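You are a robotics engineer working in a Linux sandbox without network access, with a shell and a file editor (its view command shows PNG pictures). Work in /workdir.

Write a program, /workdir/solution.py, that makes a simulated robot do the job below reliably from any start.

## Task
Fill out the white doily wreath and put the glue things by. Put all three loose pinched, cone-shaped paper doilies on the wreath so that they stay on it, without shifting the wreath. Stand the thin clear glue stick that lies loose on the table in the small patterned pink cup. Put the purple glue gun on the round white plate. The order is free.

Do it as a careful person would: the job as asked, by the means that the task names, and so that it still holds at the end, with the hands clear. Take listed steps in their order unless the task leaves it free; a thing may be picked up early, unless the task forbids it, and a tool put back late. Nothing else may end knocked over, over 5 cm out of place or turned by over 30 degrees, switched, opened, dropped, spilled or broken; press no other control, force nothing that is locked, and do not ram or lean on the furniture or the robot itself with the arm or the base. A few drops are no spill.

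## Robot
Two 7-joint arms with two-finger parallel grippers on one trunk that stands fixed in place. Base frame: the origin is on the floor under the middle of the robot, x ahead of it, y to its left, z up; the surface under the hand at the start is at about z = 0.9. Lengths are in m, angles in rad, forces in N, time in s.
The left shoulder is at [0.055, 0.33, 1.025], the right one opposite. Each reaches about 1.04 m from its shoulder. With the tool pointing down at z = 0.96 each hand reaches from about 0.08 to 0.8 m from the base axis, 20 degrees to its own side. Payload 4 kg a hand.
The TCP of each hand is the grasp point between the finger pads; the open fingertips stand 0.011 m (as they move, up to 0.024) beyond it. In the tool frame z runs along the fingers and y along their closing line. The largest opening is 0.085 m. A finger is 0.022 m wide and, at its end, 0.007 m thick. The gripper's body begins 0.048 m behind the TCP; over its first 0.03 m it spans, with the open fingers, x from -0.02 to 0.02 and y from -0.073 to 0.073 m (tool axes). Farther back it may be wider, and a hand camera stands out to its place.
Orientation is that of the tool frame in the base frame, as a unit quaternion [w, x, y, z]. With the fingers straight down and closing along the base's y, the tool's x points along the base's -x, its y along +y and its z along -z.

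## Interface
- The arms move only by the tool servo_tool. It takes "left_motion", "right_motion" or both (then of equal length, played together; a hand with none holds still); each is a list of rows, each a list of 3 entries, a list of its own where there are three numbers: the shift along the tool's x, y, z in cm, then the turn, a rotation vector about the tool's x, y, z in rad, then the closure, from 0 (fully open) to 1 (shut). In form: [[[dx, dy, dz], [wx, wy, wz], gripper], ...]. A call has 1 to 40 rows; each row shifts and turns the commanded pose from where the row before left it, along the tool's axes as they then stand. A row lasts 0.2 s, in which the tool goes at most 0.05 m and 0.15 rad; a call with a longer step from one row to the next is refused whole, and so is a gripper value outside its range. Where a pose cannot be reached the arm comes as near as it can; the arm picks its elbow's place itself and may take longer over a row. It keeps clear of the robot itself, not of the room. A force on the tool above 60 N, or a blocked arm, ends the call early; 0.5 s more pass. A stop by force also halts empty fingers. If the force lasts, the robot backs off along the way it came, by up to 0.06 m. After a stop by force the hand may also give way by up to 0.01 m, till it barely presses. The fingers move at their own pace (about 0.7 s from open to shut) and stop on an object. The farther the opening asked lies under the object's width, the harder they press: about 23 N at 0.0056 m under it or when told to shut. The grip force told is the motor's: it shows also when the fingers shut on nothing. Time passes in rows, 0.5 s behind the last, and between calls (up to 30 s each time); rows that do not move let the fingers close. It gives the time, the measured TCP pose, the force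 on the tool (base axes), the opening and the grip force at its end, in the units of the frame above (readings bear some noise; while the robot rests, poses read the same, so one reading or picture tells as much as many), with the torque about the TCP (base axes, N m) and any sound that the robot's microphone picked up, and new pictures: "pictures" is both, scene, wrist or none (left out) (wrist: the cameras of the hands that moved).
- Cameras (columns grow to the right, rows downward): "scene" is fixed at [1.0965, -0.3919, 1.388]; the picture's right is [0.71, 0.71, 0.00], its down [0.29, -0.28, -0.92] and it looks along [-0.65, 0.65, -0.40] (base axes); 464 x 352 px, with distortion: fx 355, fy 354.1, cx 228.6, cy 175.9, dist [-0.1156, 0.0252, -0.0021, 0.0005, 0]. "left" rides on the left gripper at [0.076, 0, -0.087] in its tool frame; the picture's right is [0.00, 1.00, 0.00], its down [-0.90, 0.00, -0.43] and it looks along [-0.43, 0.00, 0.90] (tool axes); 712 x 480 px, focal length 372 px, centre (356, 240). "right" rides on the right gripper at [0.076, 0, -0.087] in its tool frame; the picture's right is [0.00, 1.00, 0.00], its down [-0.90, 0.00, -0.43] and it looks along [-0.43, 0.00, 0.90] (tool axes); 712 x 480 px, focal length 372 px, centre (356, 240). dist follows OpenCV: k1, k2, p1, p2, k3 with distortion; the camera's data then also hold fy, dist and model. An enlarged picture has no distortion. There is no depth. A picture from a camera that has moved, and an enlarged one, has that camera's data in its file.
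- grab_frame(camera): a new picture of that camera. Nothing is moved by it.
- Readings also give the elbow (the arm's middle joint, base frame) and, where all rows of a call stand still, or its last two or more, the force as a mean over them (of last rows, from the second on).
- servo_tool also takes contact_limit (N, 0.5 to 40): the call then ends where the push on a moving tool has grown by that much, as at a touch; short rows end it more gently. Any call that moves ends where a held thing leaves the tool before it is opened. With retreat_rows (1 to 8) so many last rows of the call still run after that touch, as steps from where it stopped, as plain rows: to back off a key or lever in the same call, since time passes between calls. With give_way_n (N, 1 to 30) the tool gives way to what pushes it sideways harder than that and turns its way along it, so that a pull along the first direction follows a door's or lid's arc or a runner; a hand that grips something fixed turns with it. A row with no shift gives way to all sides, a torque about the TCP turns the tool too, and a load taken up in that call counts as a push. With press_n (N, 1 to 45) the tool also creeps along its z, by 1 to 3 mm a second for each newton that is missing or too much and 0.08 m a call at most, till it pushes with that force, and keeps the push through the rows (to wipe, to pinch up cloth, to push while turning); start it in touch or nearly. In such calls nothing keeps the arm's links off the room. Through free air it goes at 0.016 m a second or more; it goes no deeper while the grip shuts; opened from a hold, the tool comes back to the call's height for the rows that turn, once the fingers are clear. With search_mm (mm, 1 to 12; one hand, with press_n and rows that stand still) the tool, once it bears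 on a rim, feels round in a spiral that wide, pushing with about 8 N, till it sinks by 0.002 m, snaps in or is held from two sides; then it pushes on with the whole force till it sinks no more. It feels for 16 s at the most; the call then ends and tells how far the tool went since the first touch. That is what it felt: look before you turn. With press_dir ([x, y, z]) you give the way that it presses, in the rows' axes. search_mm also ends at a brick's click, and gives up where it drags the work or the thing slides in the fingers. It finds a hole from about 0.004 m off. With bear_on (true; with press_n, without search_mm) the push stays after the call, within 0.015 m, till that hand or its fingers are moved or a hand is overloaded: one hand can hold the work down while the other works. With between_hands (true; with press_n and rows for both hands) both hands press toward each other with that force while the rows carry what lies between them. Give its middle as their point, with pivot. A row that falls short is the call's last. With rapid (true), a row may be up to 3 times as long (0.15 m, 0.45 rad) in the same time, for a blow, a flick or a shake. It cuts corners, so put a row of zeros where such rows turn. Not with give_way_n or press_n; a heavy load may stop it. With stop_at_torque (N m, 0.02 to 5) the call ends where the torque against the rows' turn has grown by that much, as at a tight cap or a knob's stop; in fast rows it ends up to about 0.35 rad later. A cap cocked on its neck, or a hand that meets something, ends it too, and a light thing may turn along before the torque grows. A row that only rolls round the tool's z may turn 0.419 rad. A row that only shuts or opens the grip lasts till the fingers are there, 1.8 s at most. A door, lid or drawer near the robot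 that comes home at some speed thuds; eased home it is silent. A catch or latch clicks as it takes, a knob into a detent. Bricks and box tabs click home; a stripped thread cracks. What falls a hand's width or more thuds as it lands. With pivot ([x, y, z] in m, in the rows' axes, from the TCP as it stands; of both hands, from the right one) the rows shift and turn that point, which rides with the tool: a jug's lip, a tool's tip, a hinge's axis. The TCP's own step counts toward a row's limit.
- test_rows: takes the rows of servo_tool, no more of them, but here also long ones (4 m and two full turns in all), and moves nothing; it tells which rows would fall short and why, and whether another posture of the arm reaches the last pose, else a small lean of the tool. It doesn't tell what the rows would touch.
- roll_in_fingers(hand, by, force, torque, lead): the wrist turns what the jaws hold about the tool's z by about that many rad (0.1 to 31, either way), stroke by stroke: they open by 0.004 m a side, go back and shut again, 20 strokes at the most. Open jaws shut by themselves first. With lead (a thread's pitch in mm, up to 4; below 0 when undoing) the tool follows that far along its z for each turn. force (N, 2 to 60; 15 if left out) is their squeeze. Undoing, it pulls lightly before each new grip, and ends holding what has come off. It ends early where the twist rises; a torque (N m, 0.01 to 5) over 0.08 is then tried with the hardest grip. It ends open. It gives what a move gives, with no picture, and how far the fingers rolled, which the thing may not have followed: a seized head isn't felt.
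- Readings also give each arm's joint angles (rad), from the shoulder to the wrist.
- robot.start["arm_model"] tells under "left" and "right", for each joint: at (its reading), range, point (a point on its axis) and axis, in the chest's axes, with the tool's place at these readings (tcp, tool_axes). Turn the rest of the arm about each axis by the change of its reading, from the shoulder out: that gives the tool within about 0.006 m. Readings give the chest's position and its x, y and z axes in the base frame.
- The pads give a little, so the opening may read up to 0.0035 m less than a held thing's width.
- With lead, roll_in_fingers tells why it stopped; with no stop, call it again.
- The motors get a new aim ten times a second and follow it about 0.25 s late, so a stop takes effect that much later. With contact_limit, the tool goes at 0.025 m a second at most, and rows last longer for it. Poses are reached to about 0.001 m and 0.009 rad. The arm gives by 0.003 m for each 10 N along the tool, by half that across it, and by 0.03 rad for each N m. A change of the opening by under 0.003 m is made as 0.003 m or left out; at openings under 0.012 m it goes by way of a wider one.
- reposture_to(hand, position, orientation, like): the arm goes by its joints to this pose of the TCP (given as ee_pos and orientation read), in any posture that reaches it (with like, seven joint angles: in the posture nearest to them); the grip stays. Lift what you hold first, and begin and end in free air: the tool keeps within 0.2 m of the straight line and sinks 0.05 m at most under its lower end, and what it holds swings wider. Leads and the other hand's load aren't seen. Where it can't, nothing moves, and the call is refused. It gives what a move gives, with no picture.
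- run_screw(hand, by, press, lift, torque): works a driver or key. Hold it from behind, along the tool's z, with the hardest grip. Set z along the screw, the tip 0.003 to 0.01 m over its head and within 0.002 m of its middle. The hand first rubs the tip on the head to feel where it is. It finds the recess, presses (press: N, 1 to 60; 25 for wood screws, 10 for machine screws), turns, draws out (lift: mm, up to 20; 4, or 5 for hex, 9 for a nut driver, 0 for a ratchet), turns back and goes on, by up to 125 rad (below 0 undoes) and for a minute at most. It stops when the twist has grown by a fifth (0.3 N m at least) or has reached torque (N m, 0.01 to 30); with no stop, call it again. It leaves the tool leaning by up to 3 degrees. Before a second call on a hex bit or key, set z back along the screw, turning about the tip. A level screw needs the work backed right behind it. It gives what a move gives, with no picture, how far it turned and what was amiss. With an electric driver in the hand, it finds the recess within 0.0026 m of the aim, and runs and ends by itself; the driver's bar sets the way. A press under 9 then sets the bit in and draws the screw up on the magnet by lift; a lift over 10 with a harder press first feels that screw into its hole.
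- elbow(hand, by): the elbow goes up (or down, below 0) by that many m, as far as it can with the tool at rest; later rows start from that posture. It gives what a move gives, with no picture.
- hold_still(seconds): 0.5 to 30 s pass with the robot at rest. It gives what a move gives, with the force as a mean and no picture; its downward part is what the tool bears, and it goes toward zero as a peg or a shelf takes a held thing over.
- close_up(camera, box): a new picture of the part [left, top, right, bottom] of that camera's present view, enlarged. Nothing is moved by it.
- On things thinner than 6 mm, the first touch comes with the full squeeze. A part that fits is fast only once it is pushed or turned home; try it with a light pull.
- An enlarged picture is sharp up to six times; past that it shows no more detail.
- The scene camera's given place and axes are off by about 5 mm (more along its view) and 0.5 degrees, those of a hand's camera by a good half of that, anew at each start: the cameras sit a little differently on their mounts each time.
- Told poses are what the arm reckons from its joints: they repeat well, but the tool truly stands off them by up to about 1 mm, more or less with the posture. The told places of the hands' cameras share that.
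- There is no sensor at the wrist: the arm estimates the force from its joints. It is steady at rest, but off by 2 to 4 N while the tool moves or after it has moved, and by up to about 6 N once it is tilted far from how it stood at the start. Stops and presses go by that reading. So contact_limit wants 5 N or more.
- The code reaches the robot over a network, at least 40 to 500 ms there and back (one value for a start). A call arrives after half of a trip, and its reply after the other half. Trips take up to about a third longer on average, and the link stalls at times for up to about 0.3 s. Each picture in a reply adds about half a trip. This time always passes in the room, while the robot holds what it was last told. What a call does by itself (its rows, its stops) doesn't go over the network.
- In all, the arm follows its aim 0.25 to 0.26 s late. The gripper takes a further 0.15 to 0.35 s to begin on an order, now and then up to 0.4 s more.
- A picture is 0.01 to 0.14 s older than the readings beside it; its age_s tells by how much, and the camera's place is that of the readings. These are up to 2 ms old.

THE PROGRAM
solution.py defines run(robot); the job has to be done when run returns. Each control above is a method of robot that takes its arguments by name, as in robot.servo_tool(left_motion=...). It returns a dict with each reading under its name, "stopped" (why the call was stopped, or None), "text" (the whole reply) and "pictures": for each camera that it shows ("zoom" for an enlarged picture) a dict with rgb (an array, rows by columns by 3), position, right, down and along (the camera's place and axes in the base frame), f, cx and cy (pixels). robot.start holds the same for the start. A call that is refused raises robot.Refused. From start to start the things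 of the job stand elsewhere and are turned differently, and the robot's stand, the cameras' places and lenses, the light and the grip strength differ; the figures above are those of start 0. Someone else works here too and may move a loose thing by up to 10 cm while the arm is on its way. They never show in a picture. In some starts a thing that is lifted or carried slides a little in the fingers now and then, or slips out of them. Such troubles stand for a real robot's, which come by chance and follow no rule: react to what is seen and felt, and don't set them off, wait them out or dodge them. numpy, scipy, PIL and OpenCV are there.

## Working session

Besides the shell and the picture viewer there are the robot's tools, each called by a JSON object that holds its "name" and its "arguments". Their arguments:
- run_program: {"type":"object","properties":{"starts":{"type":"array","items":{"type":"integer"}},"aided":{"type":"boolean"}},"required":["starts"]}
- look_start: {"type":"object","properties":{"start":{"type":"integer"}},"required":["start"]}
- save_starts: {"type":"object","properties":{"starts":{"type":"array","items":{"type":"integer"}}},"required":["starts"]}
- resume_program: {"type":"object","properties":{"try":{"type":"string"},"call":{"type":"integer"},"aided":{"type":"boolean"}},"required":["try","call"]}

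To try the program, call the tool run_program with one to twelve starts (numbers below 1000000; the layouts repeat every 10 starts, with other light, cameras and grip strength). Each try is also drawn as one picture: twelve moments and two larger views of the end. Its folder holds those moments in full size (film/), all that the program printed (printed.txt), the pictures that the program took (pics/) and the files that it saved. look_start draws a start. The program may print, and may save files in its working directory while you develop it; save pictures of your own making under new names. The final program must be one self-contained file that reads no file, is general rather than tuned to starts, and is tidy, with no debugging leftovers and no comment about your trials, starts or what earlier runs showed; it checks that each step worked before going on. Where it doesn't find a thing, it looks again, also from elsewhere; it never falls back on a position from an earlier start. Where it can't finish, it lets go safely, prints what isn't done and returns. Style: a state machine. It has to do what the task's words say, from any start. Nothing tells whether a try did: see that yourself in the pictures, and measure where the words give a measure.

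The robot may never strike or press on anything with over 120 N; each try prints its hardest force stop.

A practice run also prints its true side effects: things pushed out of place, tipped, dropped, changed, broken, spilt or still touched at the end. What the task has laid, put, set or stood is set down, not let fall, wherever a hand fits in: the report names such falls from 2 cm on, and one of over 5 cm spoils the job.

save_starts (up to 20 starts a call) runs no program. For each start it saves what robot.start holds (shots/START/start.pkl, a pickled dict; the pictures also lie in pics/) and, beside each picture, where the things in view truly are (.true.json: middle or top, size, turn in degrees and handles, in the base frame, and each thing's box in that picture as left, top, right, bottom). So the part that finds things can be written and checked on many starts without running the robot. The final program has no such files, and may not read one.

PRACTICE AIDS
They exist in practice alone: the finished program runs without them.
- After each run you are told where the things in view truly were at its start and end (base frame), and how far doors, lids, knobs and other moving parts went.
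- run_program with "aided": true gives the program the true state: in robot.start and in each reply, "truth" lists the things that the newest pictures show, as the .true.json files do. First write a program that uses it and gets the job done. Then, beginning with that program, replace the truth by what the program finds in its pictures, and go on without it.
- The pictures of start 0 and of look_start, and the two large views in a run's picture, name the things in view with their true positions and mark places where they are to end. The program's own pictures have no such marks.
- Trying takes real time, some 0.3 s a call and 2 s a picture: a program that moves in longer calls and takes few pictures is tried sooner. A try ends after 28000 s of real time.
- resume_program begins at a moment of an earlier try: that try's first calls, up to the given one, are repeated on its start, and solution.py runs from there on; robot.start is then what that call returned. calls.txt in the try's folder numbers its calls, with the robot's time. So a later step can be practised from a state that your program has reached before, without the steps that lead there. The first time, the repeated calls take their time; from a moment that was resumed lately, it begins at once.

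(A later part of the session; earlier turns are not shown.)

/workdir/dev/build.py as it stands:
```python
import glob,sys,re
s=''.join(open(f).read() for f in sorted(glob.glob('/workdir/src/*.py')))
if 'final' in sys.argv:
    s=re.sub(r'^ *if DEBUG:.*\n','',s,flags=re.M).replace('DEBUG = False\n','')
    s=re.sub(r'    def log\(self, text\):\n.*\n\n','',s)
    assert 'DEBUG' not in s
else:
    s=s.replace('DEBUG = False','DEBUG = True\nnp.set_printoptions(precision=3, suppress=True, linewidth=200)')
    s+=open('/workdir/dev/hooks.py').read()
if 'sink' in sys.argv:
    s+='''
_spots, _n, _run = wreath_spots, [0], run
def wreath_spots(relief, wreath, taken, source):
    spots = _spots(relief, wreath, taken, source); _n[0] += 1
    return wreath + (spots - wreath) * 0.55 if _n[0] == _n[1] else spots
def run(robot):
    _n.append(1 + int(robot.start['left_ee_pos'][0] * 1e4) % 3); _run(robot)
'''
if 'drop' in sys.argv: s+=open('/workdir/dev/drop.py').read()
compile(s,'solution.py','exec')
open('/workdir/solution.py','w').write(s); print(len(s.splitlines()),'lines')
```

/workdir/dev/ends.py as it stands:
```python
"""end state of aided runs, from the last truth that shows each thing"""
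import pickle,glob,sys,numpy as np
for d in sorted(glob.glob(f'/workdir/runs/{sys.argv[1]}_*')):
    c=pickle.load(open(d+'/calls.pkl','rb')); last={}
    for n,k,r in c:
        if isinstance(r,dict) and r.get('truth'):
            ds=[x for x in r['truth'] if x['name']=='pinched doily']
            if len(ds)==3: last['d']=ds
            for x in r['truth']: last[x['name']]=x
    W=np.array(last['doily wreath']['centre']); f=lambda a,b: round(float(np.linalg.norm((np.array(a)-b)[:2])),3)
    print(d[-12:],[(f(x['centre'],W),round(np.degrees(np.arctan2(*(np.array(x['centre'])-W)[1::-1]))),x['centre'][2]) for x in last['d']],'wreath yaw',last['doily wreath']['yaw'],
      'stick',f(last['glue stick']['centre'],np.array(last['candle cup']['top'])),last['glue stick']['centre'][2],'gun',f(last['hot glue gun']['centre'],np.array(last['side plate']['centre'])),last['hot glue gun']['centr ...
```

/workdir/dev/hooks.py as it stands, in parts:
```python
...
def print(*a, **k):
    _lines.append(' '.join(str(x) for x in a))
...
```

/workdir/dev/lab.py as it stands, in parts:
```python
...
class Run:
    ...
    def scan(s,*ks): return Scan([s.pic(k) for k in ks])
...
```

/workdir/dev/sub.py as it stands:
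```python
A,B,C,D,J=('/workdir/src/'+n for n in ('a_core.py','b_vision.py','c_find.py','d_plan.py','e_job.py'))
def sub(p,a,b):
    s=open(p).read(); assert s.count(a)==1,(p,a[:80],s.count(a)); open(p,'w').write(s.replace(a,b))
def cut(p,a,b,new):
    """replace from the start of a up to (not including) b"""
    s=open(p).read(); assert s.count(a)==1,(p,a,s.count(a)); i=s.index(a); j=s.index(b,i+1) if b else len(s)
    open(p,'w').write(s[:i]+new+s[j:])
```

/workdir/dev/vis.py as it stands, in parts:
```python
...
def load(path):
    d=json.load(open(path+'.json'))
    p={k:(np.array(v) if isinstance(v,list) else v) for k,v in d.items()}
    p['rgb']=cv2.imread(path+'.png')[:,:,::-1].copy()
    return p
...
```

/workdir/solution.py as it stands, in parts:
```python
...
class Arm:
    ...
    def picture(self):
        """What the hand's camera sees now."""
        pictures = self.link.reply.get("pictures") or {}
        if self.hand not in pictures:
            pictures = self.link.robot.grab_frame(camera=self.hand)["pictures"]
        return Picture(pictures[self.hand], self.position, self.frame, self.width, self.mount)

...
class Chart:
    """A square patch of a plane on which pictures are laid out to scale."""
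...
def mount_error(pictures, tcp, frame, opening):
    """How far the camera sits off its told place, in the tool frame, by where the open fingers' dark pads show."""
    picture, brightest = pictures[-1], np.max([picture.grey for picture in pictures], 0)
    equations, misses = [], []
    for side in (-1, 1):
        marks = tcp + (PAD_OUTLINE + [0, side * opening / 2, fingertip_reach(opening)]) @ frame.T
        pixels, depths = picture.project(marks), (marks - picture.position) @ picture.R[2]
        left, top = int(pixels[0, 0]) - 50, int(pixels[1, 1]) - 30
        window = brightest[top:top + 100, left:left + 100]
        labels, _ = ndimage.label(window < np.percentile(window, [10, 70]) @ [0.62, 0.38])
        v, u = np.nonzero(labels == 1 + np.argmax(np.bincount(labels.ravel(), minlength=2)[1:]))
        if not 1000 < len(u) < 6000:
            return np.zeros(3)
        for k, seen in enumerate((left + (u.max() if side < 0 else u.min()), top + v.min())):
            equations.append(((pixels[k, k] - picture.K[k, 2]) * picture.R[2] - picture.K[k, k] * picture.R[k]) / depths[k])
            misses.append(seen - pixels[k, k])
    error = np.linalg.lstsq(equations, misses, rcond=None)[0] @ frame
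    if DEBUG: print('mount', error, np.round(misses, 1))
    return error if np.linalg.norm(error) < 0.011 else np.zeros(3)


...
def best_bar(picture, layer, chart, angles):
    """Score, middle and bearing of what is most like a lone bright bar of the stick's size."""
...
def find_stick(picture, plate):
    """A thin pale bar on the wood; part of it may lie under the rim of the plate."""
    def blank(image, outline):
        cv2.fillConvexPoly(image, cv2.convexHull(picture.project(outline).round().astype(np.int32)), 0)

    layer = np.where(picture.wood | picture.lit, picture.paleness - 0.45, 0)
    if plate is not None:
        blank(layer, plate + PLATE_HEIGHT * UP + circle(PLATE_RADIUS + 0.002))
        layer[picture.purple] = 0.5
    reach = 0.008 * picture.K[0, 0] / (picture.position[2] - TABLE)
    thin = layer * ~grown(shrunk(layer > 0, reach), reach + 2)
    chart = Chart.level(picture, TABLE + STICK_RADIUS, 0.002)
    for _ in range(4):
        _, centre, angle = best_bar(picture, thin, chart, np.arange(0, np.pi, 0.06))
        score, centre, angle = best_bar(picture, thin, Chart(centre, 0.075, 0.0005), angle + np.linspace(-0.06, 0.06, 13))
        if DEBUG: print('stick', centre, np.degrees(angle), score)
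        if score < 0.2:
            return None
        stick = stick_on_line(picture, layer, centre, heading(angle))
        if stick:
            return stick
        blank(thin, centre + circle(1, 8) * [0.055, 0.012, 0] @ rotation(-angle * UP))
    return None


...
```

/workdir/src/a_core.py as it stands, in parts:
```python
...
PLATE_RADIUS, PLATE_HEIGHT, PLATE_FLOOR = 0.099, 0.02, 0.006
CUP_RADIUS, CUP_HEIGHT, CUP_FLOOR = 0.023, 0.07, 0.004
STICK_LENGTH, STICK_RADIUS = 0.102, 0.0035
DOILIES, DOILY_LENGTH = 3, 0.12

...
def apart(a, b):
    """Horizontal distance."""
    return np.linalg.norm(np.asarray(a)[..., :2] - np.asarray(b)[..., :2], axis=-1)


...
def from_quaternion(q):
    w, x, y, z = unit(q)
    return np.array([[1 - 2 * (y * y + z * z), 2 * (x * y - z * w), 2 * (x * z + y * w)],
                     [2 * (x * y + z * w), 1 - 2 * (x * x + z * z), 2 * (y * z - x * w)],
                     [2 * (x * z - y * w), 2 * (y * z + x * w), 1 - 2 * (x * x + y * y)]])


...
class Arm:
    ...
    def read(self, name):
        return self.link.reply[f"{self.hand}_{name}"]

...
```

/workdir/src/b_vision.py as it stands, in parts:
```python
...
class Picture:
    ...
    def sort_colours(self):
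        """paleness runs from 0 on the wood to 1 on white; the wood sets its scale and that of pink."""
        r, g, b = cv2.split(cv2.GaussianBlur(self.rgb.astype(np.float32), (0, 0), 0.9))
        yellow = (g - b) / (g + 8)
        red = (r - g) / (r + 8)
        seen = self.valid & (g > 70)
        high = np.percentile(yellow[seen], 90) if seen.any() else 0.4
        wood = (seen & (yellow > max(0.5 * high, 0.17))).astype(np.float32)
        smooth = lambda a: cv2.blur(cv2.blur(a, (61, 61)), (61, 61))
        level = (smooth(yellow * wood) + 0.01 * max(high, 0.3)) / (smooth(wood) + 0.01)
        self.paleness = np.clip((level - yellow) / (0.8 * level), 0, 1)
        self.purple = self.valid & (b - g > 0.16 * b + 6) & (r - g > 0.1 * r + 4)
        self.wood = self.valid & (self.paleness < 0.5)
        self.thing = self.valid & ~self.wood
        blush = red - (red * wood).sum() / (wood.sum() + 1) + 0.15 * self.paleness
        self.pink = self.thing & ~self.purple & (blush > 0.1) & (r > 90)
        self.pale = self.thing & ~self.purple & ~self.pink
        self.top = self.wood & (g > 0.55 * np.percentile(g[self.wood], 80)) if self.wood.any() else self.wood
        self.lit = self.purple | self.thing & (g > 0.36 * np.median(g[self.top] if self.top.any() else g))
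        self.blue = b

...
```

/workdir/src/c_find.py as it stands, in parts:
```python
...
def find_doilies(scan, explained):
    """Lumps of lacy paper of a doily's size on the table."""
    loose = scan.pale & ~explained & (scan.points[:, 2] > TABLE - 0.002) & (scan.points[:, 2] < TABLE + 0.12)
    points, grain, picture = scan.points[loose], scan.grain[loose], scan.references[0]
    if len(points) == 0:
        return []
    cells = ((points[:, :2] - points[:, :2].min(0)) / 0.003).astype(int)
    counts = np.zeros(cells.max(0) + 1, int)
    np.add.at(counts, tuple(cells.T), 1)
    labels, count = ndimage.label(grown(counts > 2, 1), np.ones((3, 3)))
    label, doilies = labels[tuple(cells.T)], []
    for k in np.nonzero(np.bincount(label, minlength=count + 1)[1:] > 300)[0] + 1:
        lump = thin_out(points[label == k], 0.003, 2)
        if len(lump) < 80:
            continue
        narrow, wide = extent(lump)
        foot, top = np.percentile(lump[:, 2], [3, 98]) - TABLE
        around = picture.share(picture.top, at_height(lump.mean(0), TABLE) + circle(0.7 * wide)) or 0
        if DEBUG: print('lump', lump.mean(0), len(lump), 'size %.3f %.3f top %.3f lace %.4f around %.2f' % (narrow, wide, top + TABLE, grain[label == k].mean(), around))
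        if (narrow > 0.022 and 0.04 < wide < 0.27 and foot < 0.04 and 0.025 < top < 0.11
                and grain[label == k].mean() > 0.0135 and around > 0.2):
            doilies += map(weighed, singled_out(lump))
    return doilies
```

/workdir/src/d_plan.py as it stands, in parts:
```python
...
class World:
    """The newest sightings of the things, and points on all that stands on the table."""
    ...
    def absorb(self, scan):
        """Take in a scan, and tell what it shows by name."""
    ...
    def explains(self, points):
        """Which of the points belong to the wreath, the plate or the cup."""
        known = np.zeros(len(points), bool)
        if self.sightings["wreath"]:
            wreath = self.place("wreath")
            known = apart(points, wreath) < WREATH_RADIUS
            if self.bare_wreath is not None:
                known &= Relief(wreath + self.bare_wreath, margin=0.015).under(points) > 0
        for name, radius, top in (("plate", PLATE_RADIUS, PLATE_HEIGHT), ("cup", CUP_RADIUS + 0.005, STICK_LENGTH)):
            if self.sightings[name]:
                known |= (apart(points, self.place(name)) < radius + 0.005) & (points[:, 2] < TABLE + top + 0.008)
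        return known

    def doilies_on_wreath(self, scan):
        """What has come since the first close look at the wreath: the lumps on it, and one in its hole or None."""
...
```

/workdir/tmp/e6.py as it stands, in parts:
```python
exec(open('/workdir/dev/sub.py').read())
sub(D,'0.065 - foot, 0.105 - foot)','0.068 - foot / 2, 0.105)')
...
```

View /workdir/tmp/m.png

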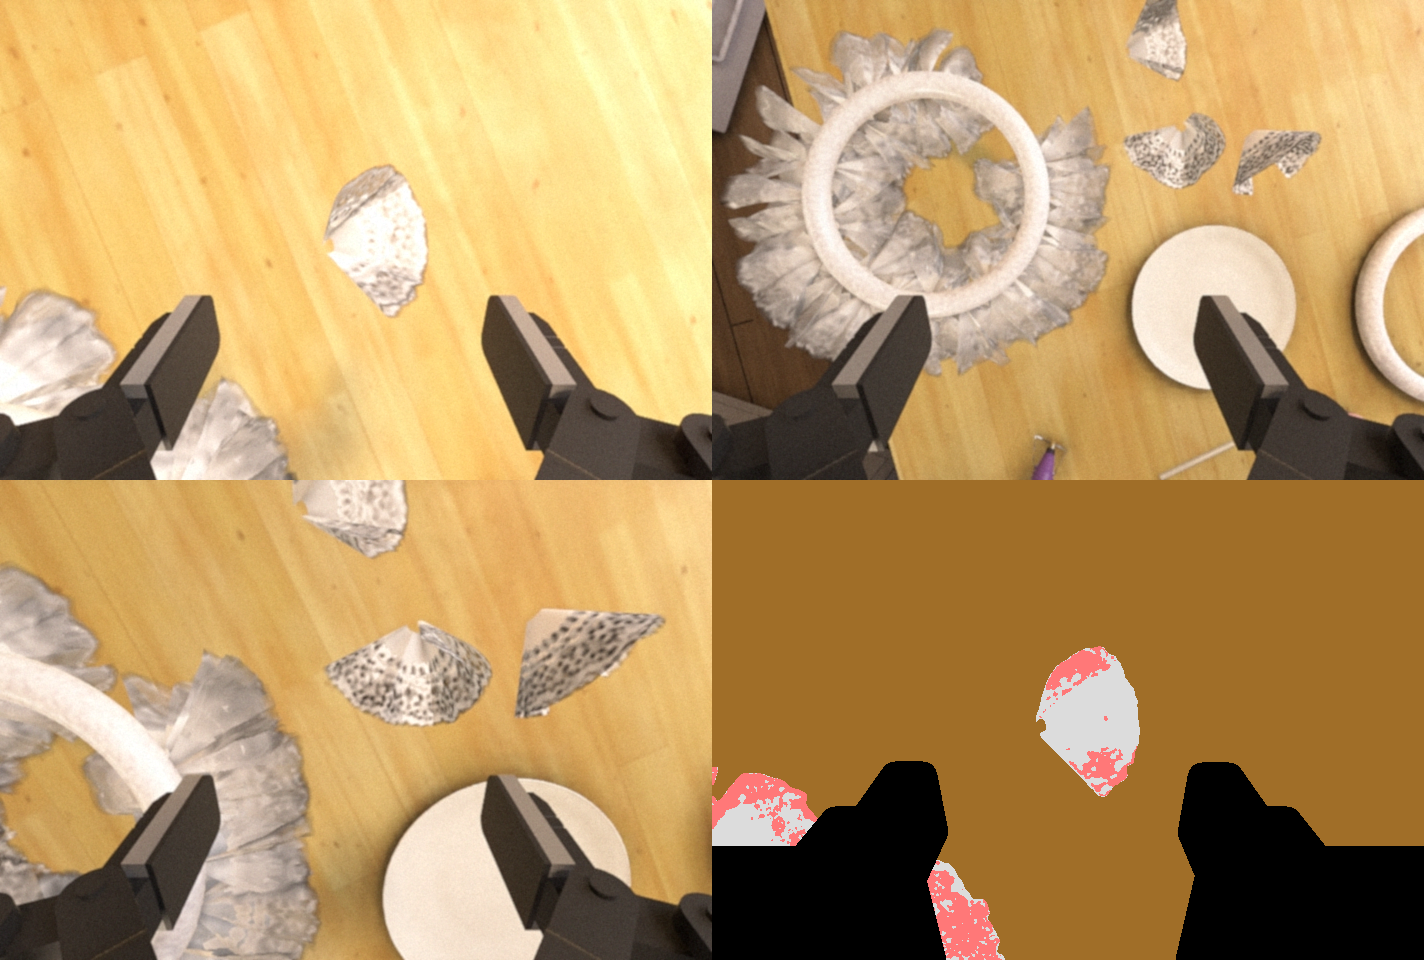

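```bash
cd /workdir && grep -n "pink" tmp/src_run015/*.py | cut -c1-220; python3 - <<'EOF'
exec(open('/workdir/dev/sub.py').read())
sub(B,"self.pale = self.thing & ~self.purple & ~self.pink","self.pale = self.thing & ~self.purple")
EOF
cat > tmp/z4.py <<'EOF'
exec(open('/workdir/dev/lab.py').read())
import sys,io,contextlib
DEBUG=True
rows=[]
runs=sorted(glob.glob('/workdir/runs/018_*')+glob.glob('/workdir/runs/016_*'))[int(sys.argv[1])::2]
for d in runs:
    r=Run(os.path.basename(d)); w=World()
    # scans: runs of consecutive left pictures with open fingers
    ks=[k for k,(n,kw,x) in enumerate(r.calls) if k>5 and isinstance(x,dict) and 'left' in (x.get('pictures') or {}) and x['left_grip_width']>0.08 and n=='servo_tool' and x['left_ee_pos'][2]>1.05]
    groups=[]
    for k in ks:
        if groups and groups[-1][-1]==k-1 and len(r.calls[k][1]['left_motion'])<=3 and np.abs(from_quaternion(r.calls[k][2]['left_orientation'])-from_quaternion(r.calls[k-1][2]['left_orientation'])).max()<0.03 and abs(r.calls[k][2]['left_ee_pos'][2]-r.calls[k-1][2]['left_ee_pos'][2])<0.004 and len(groups[-1])<6: groups[-1].append(k)
        else: groups.append([k])
    groups=[g for g in groups if len(g) in (3,6)][:20]
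    for g in groups:
        buf=io.StringIO()
        with contextlib.redirect_stdout(buf):
            s=r.scan(*g); f=w.absorb(s)
            if f['wreath'] and len(g)==3 and g[0]>40 and w.bare_wreath is None and np.linalg.norm(s.pictures[0].position-f['wreath'][0].centre)>0.5 and apart(s.pictures[0].position,[0.46,0.34])<0.2: w.doilies_on_wreath(s)
        tr=[np.array(t['centre']) for k in g for t in r.calls[k][2]['truth'] if t['name']=='pinched doily']
        for l in buf.getvalue().splitlines():
            if l.startswith('lump'):
                c=np.array(l.split('[')[1].split(']')[0].split(),float); x=l.split(']')[1].split()
                dist=min([apart(c,t) for t in tr],default=9)
                rows.append((d[-11:],g[0],len(g),c,int(x[0]),float(x[2]),float(x[3]),float(x[5]),float(x[7]),float(x[9]),float(dist)))
    pickle.dump(rows,open(f'/workdir/tmp/z4_{sys.argv[1]}.pkl','wb'))
print('done')
EOF
(python3 tmp/z4.py 0 > tmp/o1.txt 2>&1 &) ; timeout 570 python3 tmp/z4.py 1 > tmp/o2.txt 2>&1; cat tmp/o1.txt tmp/o2.txt
```

```text
tmp/src_run015/b_vision.py:55:        self.pink = self.valid & ~self.purple & (red > 0.17) & (red > 1.2 * yellow) & (r > 90)
tmp/src_run015/b_vision.py:58:        self.pale = self.thing & ~self.purple & ~self.pink
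tmp/src_run015/c_find.py:33:    """A thin white rim at the cup's height with pink under it, if its wall shows."""
tmp/src_run015/c_find.py:43:    if DEBUG: print('cup', centre, contrast, from_above, picture.share(picture.pink, wall))
tmp/src_run015/c_find.py:44:    if contrast > 0.22 and (from_above or (picture.share(picture.pink, wall) or 0) > 0.15):
done
```

```bash
cd /workdir && sleep 30; cat tmp/o1.txt; cat > tmp/z5.py <<'EOF'
import pickle,numpy as np
np.set_printoptions(precision=3,suppress=True,linewidth=200)
rows=pickle.load(open('tmp/z4_0.pkl','rb'))+pickle.load(open('tmp/z4_1.pkl','rb'))
print(len(rows))
ok=lambda r: r[5]>0.022 and 0.04<r[6]<0.27 and 0.925<r[7]<1.01 and r[9]>0.2
T=[r for r in rows if r[10]<0.04 and r[3][2]<0.96]; F=[r for r in rows if r[10]>=0.06]
print('true',len(T),np.percentile([r[8] for r in T if ok(r)],[0,1,5,25,50])*1000)
for r in sorted([r for r in T if ok(r)],key=lambda r:r[8])[:14]: print(r)
print('false',len(F),len([r for r in F if ok(r)]))
for r in sorted([r for r in F if ok(r)],key=lambda r:-r[8])[:24]: print(r)
EOF
python3 tmp/z5.py
```

```text
done
745
true 361 [12.   13.7  16.06 22.7  36.2 ]
('018_start36', 100, 3, array([0.76 , 0.036, 0.916]), 702, 0.073, 0.084, 0.968, 0.012, 0.97, 0.012515989773086274)
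('018_start36', 91, 3, array([0.765, 0.041, 0.929]), 378, 0.073, 0.079, 0.974, 0.0131, 0.89, 0.010123734488813861)
('016_start14', 44, 3, array([0.706, 0.087, 0.919]), 753, 0.078, 0.079, 0.964, 0.0134, 0.94, 0.010868302535354809)
('018_start36', 57, 3, array([0.783, 0.039, 0.926]), 235, 0.036, 0.069, 0.974, 0.0137, 0.72, 0.026980919183749077)
('018_start36', 74, 3, array([0.767, 0.039, 0.925]), 413, 0.069, 0.083, 0.974, 0.0137, 0.92, 0.012728707711311463)
('018_start36', 94, 6, array([0.758, 0.037, 0.922]), 1558, 0.079, 0.081, 0.971, 0.0138, 0.97, 0.010501904589168578)
('018_start36', 106, 6, array([0.759, 0.037, 0.922]), 1614, 0.079, 0.082, 0.968, 0.0138, 0.97, 0.010937092849564733)
('018_start36', 60, 6, array([0.741, 0.042, 0.915]), 638, 0.06, 0.076, 0.951, 0.014, 0.75, 0.018633571852975442)
('018_start36', 77, 6, array([0.75 , 0.041, 0.917]), 1390, 0.074, 0.08, 0.952, 0.0142, 0.72, 0.010846658471621562)
('018_start36', 115, 6, array([0.758, 0.038, 0.924]), 1454, 0.079, 0.082, 0.97, 0.0142, 0.97, 0.009513148795220222)
('016_start35', 78, 6, array([0.791, 0.139, 0.913]), 541, 0.061, 0.075, 0.948, 0.0147, 0.75, 0.018919038030513098)
('018_start39', 63, 6, array([0.793, 0.142, 0.913]), 617, 0.064, 0.078, 0.947, 0.0152, 0.75, 0.016155494421403526)
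('018_start44', 77, 6, array([0.698, 0.09 , 0.918]), 1121, 0.077, 0.077, 0.957, 0.0153, 0.72, 0.012244182292011133)
('/016_start0', 59, 6, array([0.691, 0.043, 0.914]), 666, 0.061, 0.077, 0.945, 0.0155, 0.75, 0.01790251378996816)
false 375 141
('016_start15', 9, 3, array([0.33 , 0.42 , 0.956]), 103, 0.023, 0.076, 0.979, 0.0296, 0.8, 0.4456445332324857)
('018_start45', 9, 3, array([0.331, 0.42 , 0.955]), 115, 0.023, 0.078, 0.985, 0.0226, 0.81, 0.44476691648547784)
('018_start37', 35, 3, array([0.283, 0.421, 0.951]), 184, 0.024, 0.073, 0.982, 0.0163, 0.78, 0.44395834264038786)
('016_start35', 132, 3, array([0.467, 0.169, 0.954]), 576, 0.047, 0.136, 0.996, 0.0159, 0.28, 0.1986978862494516)
('016_start33', 115, 3, array([0.27 , 0.387, 0.976]), 106, 0.023, 0.055, 0.994, 0.0151, 0.78, 0.28689231429231427)
('016_start35', 9, 3, array([0.327, 0.426, 0.952]), 172, 0.023, 0.097, 0.991, 0.015, 0.88, 0.4513607980319071)
('018_start42', 35, 3, array([0.344, 0.364, 0.951]), 97, 0.023, 0.063, 0.979, 0.015, 0.76, 0.43107690729149484)
('018_start39', 117, 3, array([0.269, 0.536, 0.912]), 147, 0.029, 0.151, 0.926, 0.0149, 0.39, 0.29309998294097533)
('018_start39', 9, 3, array([0.329, 0.424, 0.951]), 138, 0.023, 0.094, 0.989, 0.0146, 0.85, 0.44886124804888206)
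('018_start37', 116, 3, array([0.27 , 0.435, 0.972]), 113, 0.023, 0.067, 0.994, 0.0143, 0.83, 0.27372862473625226)
('/016_start0', 115, 3, array([0.171, 0.427, 0.912]), 168, 0.038, 0.151, 0.929, 0.0138, 0.39, 0.3080173047086802)
('016_start13', 121, 3, array([0.22 , 0.479, 0.915]), 153, 0.032, 0.146, 0.927, 0.0133, 0.42, 0.3081706832260331)
('018_start44', 133, 3, array([0.354, 0.135, 0.957]), 656, 0.059, 0.128, 1.0, 0.0128, 0.36, 0.18628762707168717)
('018_start40', 114, 3, array([0.222, 0.337, 0.973]), 124, 0.023, 0.068, 0.996, 0.012, 0.81, 0.25514750635661715)
('018_start42', 131, 3, array([0.322, 0.384, 0.973]), 111, 0.023, 0.067, 0.994, 0.012, 0.83, 0.2748460841998662)
('018_start39', 117, 3, array([0.324, 0.435, 0.973]), 131, 0.024, 0.07, 0.995, 0.012, 0.86, 0.2440520026551719)
('018_start40', 128, 3, array([0.369, 0.075, 0.958]), 503, 0.041, 0.137, 1.003, 0.0119, 0.33, 0.19154427686568976)
('018_start40', 6, 3, array([0.409, 0.135, 0.919]), 208, 0.055, 0.177, 0.926, 0.0118, 0.65, 0.19480649373160022)
('018_start45', 15, 3, array([0.322, 0.43 , 0.938]), 176, 0.023, 0.131, 0.964, 0.0114, 1.0, 0.4581943910612613)
('018_start38', 6, 3, array([ 0.415, -0.15 ,  0.919]), 724, 0.046, 0.166, 0.926, 0.0113, 0.86, 0.2080120429205963)
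('016_start35', 15, 3, array([0.312, 0.44 , 0.934]), 287, 0.033, 0.17, 0.964, 0.0108, 0.85, 0.4719877328914387)
('018_start45', 138, 3, array([0.318, 0.439, 0.98 ]), 85, 0.023, 0.043, 0.995, 0.0108, 0.69, 0.2691700206189389)
('018_start42', 9, 3, array([0.329, 0.374, 0.953]), 131, 0.025, 0.089, 0.993, 0.0106, 0.9, 0.4486593919667793)
('016_start16', 121, 3, array([0.274, 0.337, 0.972]), 118, 0.023, 0.068, 0.995, 0.0105, 0.81, 0.28887772499796527)
```

```bash
cd /workdir && cat >> tmp/z5.py <<'EOF'
print('compact false')
for r in sorted([r for r in F if ok(r) and r[5]>0.035 and r[6]<0.125],key=lambda r:-r[8])[:14]: print(r)
print('true sizes', np.percentile([r[5] for r in T if r[2]==6],[0,1,5,25,50,100]),np.percentile([r[6] for r in T if r[2]==6],[0,1,5,25,50,100]),np.percentile([r[7] for r in T if r[2]==6],[0,1,5,25,50,100]))
print('true narrow')
for r in sorted([r for r in T if r[5]<0.045],key=lambda r:r[5])[:30]: print(r)
print('between')
for r in [r for r in rows if 0.04<=r[10]<0.06 and ok(r)]: print(r)
EOF
python3 tmp/z5.py | sed -n '/compact false/,$p'
```

```text
compact false
('016_start33', 135, 3, array([0.439, 0.148, 0.945]), 440, 0.083, 0.12, 0.979, 0.0104, 0.37, 0.1605605493264146)
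('018_start37', 136, 3, array([0.424, 0.185, 0.948]), 463, 0.078, 0.121, 1.001, 0.0097, 0.24, 0.18127735655618993)
('018_start39', 139, 3, array([0.45 , 0.214, 0.935]), 167, 0.054, 0.086, 0.958, 0.007, 0.22, 0.18631033251003554)
true sizes [0.025 0.038 0.05  0.069 0.075 0.098] [0.045 0.071 0.074 0.077 0.08  0.169] [0.937 0.943 0.946 0.955 0.965 0.976]
true narrow
('/016_start9', 129, 3, array([0.776, 0.151, 0.931]), 114, 0.021, 0.059, 0.956, 0.0491, 0.58, 0.032358615545168196)
('018_start43', 59, 3, array([0.732, 0.101, 0.93 ]), 114, 0.023, 0.061, 0.953, 0.0687, 0.67, 0.026139816372729194)
('016_start16', 92, 3, array([0.728, 0.051, 0.934]), 115, 0.024, 0.059, 0.953, 0.0423, 0.67, 0.030012830589599547)
('018_start42', 57, 3, array([0.778, 0.101, 0.931]), 111, 0.024, 0.058, 0.952, 0.0351, 0.64, 0.030249132218957968)
('016_start15', 56, 3, array([0.772, 0.153, 0.934]), 93, 0.024, 0.054, 0.952, 0.0392, 0.67, 0.03594940889639224)
('018_start36', 121, 3, array([0.73 , 0.028, 0.906]), 84, 0.025, 0.027, 0.926, 0.0206, 0.58, 0.034202339101295366)
('018_start42', 85, 6, array([ 0.66 , -0.011,  0.942]), 226, 0.025, 0.045, 0.967, 0.042, 0.0, 0.011597413504743201)
('018_start36', 57, 3, array([0.728, 0.055, 0.936]), 117, 0.026, 0.056, 0.957, 0.0166, 0.67, 0.03065746238683174)
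('016_start15', 56, 3, array([0.633, 0.015, 0.921]), 183, 0.027, 0.032, 0.952, 0.0904, 0.36, 0.034743200773676576)
('016_start18', 73, 3, array([ 0.586, -0.091,  0.916]), 173, 0.027, 0.034, 0.949, 0.0735, 0.42, 0.03840377585602751)
('018_start37', 6, 3, array([0.582, 0.011, 0.912]), 136, 0.027, 0.031, 0.948, 0.0621, 0.44, 0.03851259534230329)
('018_start39', 60, 3, array([0.78 , 0.152, 0.931]), 118, 0.027, 0.058, 0.953, 0.0322, 0.64, 0.02875430402565858)
('016_start15', 77, 3, array([0.634, 0.013, 0.918]), 192, 0.028, 0.034, 0.95, 0.0869, 0.42, 0.03604566548144174)
('016_start18', 56, 3, array([ 0.585, -0.088,  0.917]), 168, 0.028, 0.033, 0.949, 0.0779, 0.39, 0.03668855407344366)
('016_start18', 73, 3, array([0.784, 0.038, 0.926]), 220, 0.028, 0.067, 0.968, 0.029, 0.72, 0.02803176769310133)
('016_start35', 75, 3, array([0.776, 0.153, 0.933]), 98, 0.029, 0.058, 0.952, 0.0206, 0.67, 0.03275362575349493)
('018_start38', 86, 3, array([ 0.582, -0.09 ,  0.919]), 186, 0.029, 0.034, 0.953, 0.1064, 0.44, 0.03941180026337288)
('016_start14', 35, 3, array([0.53 , 0.024, 0.91 ]), 245, 0.03, 0.062, 0.946, 0.0332, 0.86, 0.03578435412299632)
('016_start14', 58, 3, array([0.528, 0.023, 0.914]), 255, 0.031, 0.062, 0.953, 0.0321, 0.86, 0.03554068091638093)
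('018_start38', 71, 3, array([ 0.581, -0.09 ,  0.919]), 180, 0.031, 0.032, 0.956, 0.1065, 0.36, 0.039547060573448416)
('016_start15', 6, 3, array([0.64 , 0.065, 0.937]), 335, 0.031, 0.075, 0.964, 0.0718, 0.72, 0.02280898945591412)
('016_start15', 6, 3, array([0.633, 0.013, 0.915]), 191, 0.031, 0.032, 0.947, 0.0842, 0.36, 0.035918379696194554)
('016_start15', 77, 3, array([0.639, 0.071, 0.937]), 339, 0.031, 0.069, 0.965, 0.0669, 0.78, 0.028114942646215762)
('016_start18', 73, 3, array([ 0.592, -0.032,  0.934]), 311, 0.031, 0.07, 0.963, 0.06, 0.81, 0.02431892267350674)
('018_start37', 93, 3, array([0.73 , 0.15 , 0.932]), 107, 0.031, 0.06, 0.952, 0.0376, 0.67, 0.028445034716097623)
('018_start45', 6, 3, array([0.636, 0.009, 0.916]), 214, 0.031, 0.032, 0.95, 0.0807, 0.33, 0.0381093164462445)
('018_start45', 66, 3, array([0.637, 0.009, 0.92 ]), 199, 0.031, 0.032, 0.956, 0.0839, 0.31, 0.038215441905072874)
('016_start35', 58, 3, array([0.633, 0.013, 0.921]), 185, 0.032, 0.033, 0.956, 0.0483, 0.42, 0.03596498296954971)
('016_start35', 92, 3, array([0.775, 0.148, 0.933]), 90, 0.032, 0.059, 0.951, 0.0188, 0.67, 0.033303753542206015)
('018_start38', 86, 3, array([ 0.589, -0.033,  0.936]), 333, 0.033, 0.074, 0.962, 0.0768, 0.81, 0.024418230894149576)
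between
```

```bash
cd /workdir && python3 - <<'EOF'
exec(open('/workdir/dev/sub.py').read())
sub(C,'''        if (narrow > 0.022 and 0.04 < wide < 0.27 and foot < 0.04 and 0.025 < top < 0.11
                and grain[label == k].mean() > 0.0135 and around > 0.2):
''','''        plain_to_see = narrow > 0.05 and wide < DOILY_LENGTH and around > 0.5
        if (narrow > 0.022 and 0.04 < wide < 0.27 and foot < 0.04 and 0.033 < top < 0.11 and around > 0.2
                and grain[label == k].mean() > (0.007 if plain_to_see else 0.0135)):
''')
sub(C,'"""Lumps of lacy paper of a doily\'s size on the table."""','"""Lumps of lacy paper on the table.  Glare hides the lace, so less of it does for one of just a doily\'s size."""')
sub(D,'''        """Which of the points belong to the wreath, the plate or the cup."""''','''        """Which of the points belong to the wreath, the plate, the cup or the gun."""''')
sub(D,'''        for name, radius, top in (("plate", PLATE_RADIUS, PLATE_HEIGHT), ("cup", CUP_RADIUS + 0.005, STICK_LENGTH)):
''','''        for name, radius, top in (("plate", PLATE_RADIUS, PLATE_HEIGHT), ("cup", CUP_RADIUS + 0.005, STICK_LENGTH),
                                  ("gun", GUN_RADIUS, GUN_HEIGHT)):
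''')
sub(A,'''STICK_LENGTH, STICK_RADIUS = 0.102, 0.0035
''','''GUN_RADIUS, GUN_HEIGHT = 0.07, 0.11
STICK_LENGTH, STICK_RADIUS = 0.102, 0.0035
''')
EOF
python3 - <<'EOF'
import pickle
c=pickle.load(open('/workdir/runs/018_start38/calls.pkl','rb'))
print([t for t in c[151][2]['truth'] if 'gun' in t['name']])
EOF
sed -i 's/\[:20\]/[:30]/' tmp/z4.py
(python3 tmp/z4.py 0 > tmp/o1.txt 2>&1 &) ; timeout 575 python3 tmp/z4.py 1 > tmp/o2.txt 2>&1; cat tmp/o1.txt tmp/o2.txt
```

```text
[{'name': 'hot glue gun', 'centre': [0.278, 0.328, 0.92], 'size': [0.097, 0.05, 0.101], 'yaw': -40.0, 'tilt': 44, 'foot_top_z': [0.85, 0.99], 'handles': [[0.25, 0.351, 0.93]]}, {'name': 'glue stick in the gun', 'centre': [0.275, 0.33, 0.969], 'moves': 'slides', 'axis': [0.55, -0.46, -0.69], 'now': 0.0, 'shut_open': [0.0, 0.036]}, {'name': 'glue gun cord', 'centre': [0.394, 0.39, 0.691], 'corners': [[0.233, 0.508, 0.885], [0.21, 0.404, 0.908], [0.651, 0.235, 0.734], [0.651, 0.235, 0.734]], 'top_z': 0.92}]
done
```

```bash
cd /workdir && sleep 45; cat tmp/o1.txt; cat > tmp/z5.py <<'EOF'
import pickle,numpy as np
np.set_printoptions(precision=3,suppress=True,linewidth=200)
rows=pickle.load(open('tmp/z4_0.pkl','rb'))+pickle.load(open('tmp/z4_1.pkl','rb'))
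print(len(rows))
shape=lambda r: r[5]>0.022 and 0.04<r[6]<0.27 and 0.933<r[7]<1.01 and r[9]>0.2
need=lambda r: 0.007 if r[5]>0.05 and r[6]<0.12 and r[9]>0.5 else 0.0135
T=[r for r in rows if r[10]<0.04 and r[3][2]<0.96]; F=[r for r in rows if r[10]>=0.06]
print('true',len(T),'accepted',sum(shape(r) and r[8]>need(r) for r in T))
for r in sorted([r for r in T if shape(r)],key=lambda r:r[8]/need(r))[:6]: print(r)
print('rejected by shape at close range')
for r in T:
    if r[2]==6 and not shape(r): print(r)
print('false',len(F),len([r for r in F if shape(r)]))
for r in sorted([r for r in F if shape(r)],key=lambda r:-r[8]/need(r))[:10]: print(r)
EOF
python3 tmp/z5.py
```

```text
done
755
true 387 accepted 372
('018_start36', 57, 3, array([0.783, 0.039, 0.926]), 234, 0.038, 0.072, 0.974, 0.0137, 0.78, 0.027083574357901857)
('016_start35', 61, 6, array([0.785, 0.14 , 0.913]), 433, 0.049, 0.071, 0.937, 0.0162, 0.72, 0.024697570730742)
('018_start36', 57, 3, array([0.728, 0.055, 0.936]), 118, 0.026, 0.055, 0.957, 0.0166, 0.64, 0.03048688242506927)
('016_start35', 92, 3, array([0.824, 0.135, 0.922]), 419, 0.05, 0.071, 0.97, 0.0186, 0.78, 0.021178290771447984)
('016_start35', 92, 3, array([0.775, 0.149, 0.933]), 87, 0.029, 0.058, 0.951, 0.0192, 0.67, 0.03341810886330952)
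('016_start35', 75, 3, array([0.776, 0.153, 0.933]), 98, 0.027, 0.058, 0.952, 0.0207, 0.67, 0.032731941586163306)
rejected by shape at close range
('018_start42', 85, 6, array([ 0.66 , -0.011,  0.942]), 226, 0.025, 0.045, 0.967, 0.042, 0.0, 0.011597413504743201)
false 359 11
('018_start44', 133, 3, array([0.327, 0.174, 0.941]), 111, 0.023, 0.059, 0.967, 0.0197, 0.39, 0.18135958756018386)
('018_start45', 135, 3, array([ 0.401, -0.058,  0.918]), 944, 0.157, 0.242, 0.95, 0.0073, 0.46, 0.4285707059517717)
('018_start39', 128, 3, array([ 0.404, -0.061,  0.916]), 1469, 0.162, 0.249, 0.939, 0.0071, 0.52, 0.44112375814503574)
('016_start14', 81, 3, array([ 0.292, -0.13 ,  0.919]), 1292, 0.15, 0.256, 0.936, 0.007, 0.53, 0.2870870599661364)
('018_start36', 162, 3, array([ 0.33 , -0.149,  0.917]), 914, 0.085, 0.233, 0.935, 0.007, 0.53, 0.47094511357481983)
('/016_start0', 112, 3, array([ 0.281, -0.144,  0.919]), 1194, 0.082, 0.222, 0.934, 0.0069, 0.58, 0.42526097869426016)
('018_start40', 134, 3, array([ 0.391, -0.153,  0.918]), 326, 0.026, 0.118, 0.935, 0.0069, 0.95, 0.39314024215284804)
('016_start13', 6, 3, array([ 0.442, -0.116,  0.918]), 356, 0.045, 0.172, 0.939, 0.0069, 0.9, 0.1934780866144794)
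('018_start36', 121, 3, array([ 0.331, -0.148,  0.916]), 789, 0.086, 0.233, 0.941, 0.0063, 0.53, 0.46947157528438294)
('018_start36', 6, 3, array([ 0.416, -0.143,  0.921]), 555, 0.073, 0.162, 0.955, 0.005, 0.8, 0.20427072722247794)
```

```bash
cd /workdir && grep -E '^(lump|\[|   plan)' runs/018_start42/log.txt | grep -v choose | cut -c1-170 | sed -n '14,50p'; python3 dev/ends.py 018
```

```text
[115] #44 stand_stick [0.276 0.013 1.163] 0.0068
[143] #53 look_at_stick [0.3   0.056 1.123] 0.022
[152] #56 look_at_doilies [0.229 0.018 1.116] 0.0847
lump [ 0.639 -0.001  0.93 ] 556 size 0.076 0.076 top 0.965 lace 0.0519 around 0.69
lump [0.676 0.103 0.922] 970 size 0.069 0.096 top 0.971 lace 0.0525 around 0.86
lump [0.777 0.102 0.932] 110 size 0.024 0.059 top 0.952 lace 0.0353 around 0.67
lump [0.825 0.085 0.921] 392 size 0.047 0.075 top 0.970 lace 0.0232 around 0.83
lump [ 0.497 -0.109  0.915] 86 size 0.016 0.047 top 0.920 lace 0.0038 around 1.00
lump [ 0.624 -0.037  0.909] 122 size 0.023 0.031 top 0.924 lace 0.0266 around 0.36
lump [0.648 0.008 0.942] 817 size 0.041 0.089 top 0.970 lace 0.0380 around 0.77
lump [0.674 0.107 0.917] 1290 size 0.070 0.097 top 0.959 lace 0.0459 around 1.00
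lump [0.792 0.088 0.912] 517 size 0.062 0.074 top 0.944 lace 0.0177 around 0.72
   plan [0.689 0.099 0.9  ] [0.697 0.092 0.969] [ 0.425 -0.87   0.25 ] [ 0.346 -0.099 -0.933] 0.042 score -2.2 az 90 lift 0.094 turn 20 across 0.003
[175] #65 pick_doily [0.661 0.082 1.087] 0.0847
[190] #69 lay_doily [0.697 0.093 1.029] 0.0015
[205] #73 look_at_doilies [0.681 0.532 1.128] 0.0344
lump [0.638 0.    0.93 ] 568 size 0.072 0.080 top 0.965 lace 0.0515 around 0.86
lump [0.813 0.09  0.925] 437 size 0.071 0.080 top 0.973 lace 0.0268 around 0.92
lump [ 0.503 -0.141  0.915] 485 size 0.055 0.157 top 0.926 lace 0.0024 around 1.00
lump [ 0.64  -0.008  0.924] 675 size 0.075 0.078 top 0.966 lace 0.0067 around 0.94
lump [0.797 0.09  0.916] 973 size 0.072 0.078 top 0.952 lace 0.0120 around 0.72
lump [ 0.66  -0.011  0.942] 211 size 0.025 0.045 top 0.966 lace 0.0078 around 0.00
lump [0.808 0.089 0.92 ] 1422 size 0.079 0.082 top 0.965 lace 0.0164 around 0.97
   plan [0.811 0.102 0.9  ] [0.77  0.105 0.95 ] [ 0.685 -0.545  0.483] [ 0.545 -0.056 -0.837] 0.042 score -3.4 az 140 lift 0.092 turn 0 across 0.028
[250] #90 pick_doily [0.752 0.088 1.076] 0.0847
[265] #94 lay_doily [0.771 0.106 1.01 ] 0.0015
[281] #98 look_at_doilies [0.5   0.493 1.099] 0.0344
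lump [ 0.638 -0.     0.932] 558 size 0.071 0.081 top 0.967 lace 0.0522 around 0.86
lump [ 0.505 -0.143  0.915] 413 size 0.057 0.156 top 0.922 lace 0.0029 around 1.00
lump [ 0.642 -0.003  0.93 ] 798 size 0.075 0.078 top 0.967 lace 0.0133 around 0.92
lump [ 0.476 -0.109  0.914] 317 size 0.047 0.201 top 0.926 lace 0.0058 around 0.77
lump [ 0.488 -0.153  0.916] 130 size 0.034 0.151 top 0.924 lace 0.0051 around 0.87
lump [ 0.637 -0.008  0.92 ] 442 size 0.071 0.080 top 0.964 lace 0.0498 around 0.97
lump [ 0.504 -0.139  0.914] 556 size 0.056 0.155 top 0.926 lace 0.0035 around 1.00
lump [ 0.642 -0.005  0.931] 881 size 0.076 0.079 top 0.967 lace 0.0157 around 0.92
   plan [ 0.654 -0.001  0.9  ] [ 0.645 -0.003  0.963] [-0.75  -0.433 -0.5  ] [ 0.433  0.25  -0.866] 0.042 score 1.0 az -140 lift 0.076 turn 0 across 0.002
[321] #116 pick_doily [ 0.632 -0.012  1.086] 0.0847
/018_start36 [(0.144, 80, 1.005), (0.131, 130, 1.012), (0.315, -69, 0.917)] wreath yaw 0.0 stick 0.004 0.955 gun 0.004 0.926
/018_start37 [(0.133, 83, 1.004), (0.138, 145, 1.01), (0.157, -136, 0.997)] wreath yaw 0.0 stick 0.01 0.953 gun 0.003 0.926
/018_start38 [(0.141, 90, 1.008), (0.131, 131, 1.012), (0.156, -135, 0.997)] wreath yaw 0.0 stick 0.006 0.955 gun 0.01 0.926
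/018_start39 [(0.13, 92, 1.003), (0.145, 157, 1.005), (0.146, -136, 0.997)] wreath yaw 0.0 stick 0.004 0.955 gun 0.002 0.926
/018_start40 [(0.139, 94, 1.007), (0.137, 155, 1.007), (0.157, -134, 0.998)] wreath yaw 0.0 stick 0.006 0.955 gun 0.002 0.926
/018_start41 [(0.143, 96, 1.009), (0.139, 145, 1.01), (0.156, -136, 0.996)] wreath yaw 0.0 stick 0.002 0.955 gun 0.0 0.926
/018_start42 [(0.131, 91, 1.003), (0.154, -137, 1.003), (0.138, 144, 1.009)] wreath yaw 0.0 stick 0.002 0.955 gun 0.001 0.926
/018_start43 [(0.155, 84, 1.005), (0.132, 128, 1.012), (0.148, -122, 0.998)] wreath yaw 0.0 stick 0.003 0.955 gun 0.002 0.926
/018_start44 [(0.133, 86, 1.002), (0.136, 144, 1.01), (0.164, -135, 0.997)] wreath yaw 0.0 stick 0.001 0.955 gun 0.002 0.926
/018_start45 [(0.15, 144, 1.005), (0.147, 85, 1.007), (0.156, -135, 0.996)] wreath yaw 0.0 stick 0.006 0.955 gun 0.001 0.926
```

```bash
cd /workdir && python3 dev/build.py final && python3 - <<'EOF'
import ast,re,collections
s=open('/workdir/solution.py').read(); t=ast.parse(s)
names=collections.Counter(n.id for n in ast.walk(t) if isinstance(n,ast.Name) and isinstance(n.ctx,ast.Load))
attrs=collections.Counter(n.attr for n in ast.walk(t) if isinstance(n,ast.Attribute) and isinstance(n.ctx,ast.Load))
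for n in ast.walk(t):
    if isinstance(n,(ast.FunctionDef,ast.ClassDef)) and not names[n.name] and not attrs[n.name] and not n.name.startswith('__'): print('unused def',n.name)
    if isinstance(n,(ast.Import,ast.ImportFrom)):
        for a in n.names:
            if not names[a.asname or a.name]: print('unused import',a.name)
    if isinstance(n,ast.Attribute) and isinstance(n.ctx,ast.Store) and not attrs[n.attr]: print('unused attr',n.attr)
for n in t.body:
    if isinstance(n,ast.Assign):
        for x in ast.walk(n):
            if isinstance(x,ast.Name) and isinstance(x.ctx,ast.Store) and not names[x.id]: print('unused const',x.id)
for f in ast.walk(t):
    if isinstance(f,ast.FunctionDef):
        L={n.id for n in ast.walk(f) if isinstance(n,ast.Name) and isinstance(n.ctx,ast.Load)}
        for n in ast.walk(f):
            if isinstance(n,ast.Name) and isinstance(n.ctx,ast.Store) and n.id not in L and n.id!='_': print('unused local',f.name,n.id)
        for a in f.args.args:
            if a.arg not in L and a.arg not in('self','cls'): print('unused arg',f.name,a.arg)
print([ (i+1,len(l)) for i,l in enumerate(s.splitlines()) if len(l)>120])
print([l for l in s.splitlines() if re.search(r'print|open\(|truth|DEBUG',l)])
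EOF
```

```text
1546 lines
[(539, 124), (722, 122)]
['    footprint = filled_ring(np.zeros(3), 0, 0.05, 0)', '    level = np.clip((relief.under(spots[:, None] + footprint) - TABLE - 0.04) / 0.05, 0, 1).mean(1)', '                print(f"{state.__name__}: {trouble}")', '        print("Not done: " + "; ".join(undone) + "." if undone else "All done.")']
```

```bash
cd /workdir && python3 - <<'EOF'
exec(open('/workdir/dev/sub.py').read())
sub(B,'''            equations.append(((pixels[k, k] - picture.K[k, 2]) * picture.R[2] - picture.K[k, k] * picture.R[k]) / depths[k])
''','''            off_centre = pixels[k, k] - picture.K[k, 2]
            equations.append((off_centre * picture.R[2] - picture.K[k, k] * picture.R[k]) / depths[k])
''')
sub(C,'''        score, centre, angle = best_bar(picture, thin, Chart(centre, 0.075, 0.0005), angle + np.linspace(-0.06, 0.06, 13))
''','''        fine = Chart(centre, 0.075, 0.0005)
        score, centre, angle = best_bar(picture, thin, fine, angle + np.linspace(-0.06, 0.06, 13))
''')
EOF
python3 dev/build.py final && cp solution.py tmp/solution_run019.py && rm -rf tmp/src_run019 && cp -r src tmp/src_run019
```

```text
1548 lines
```

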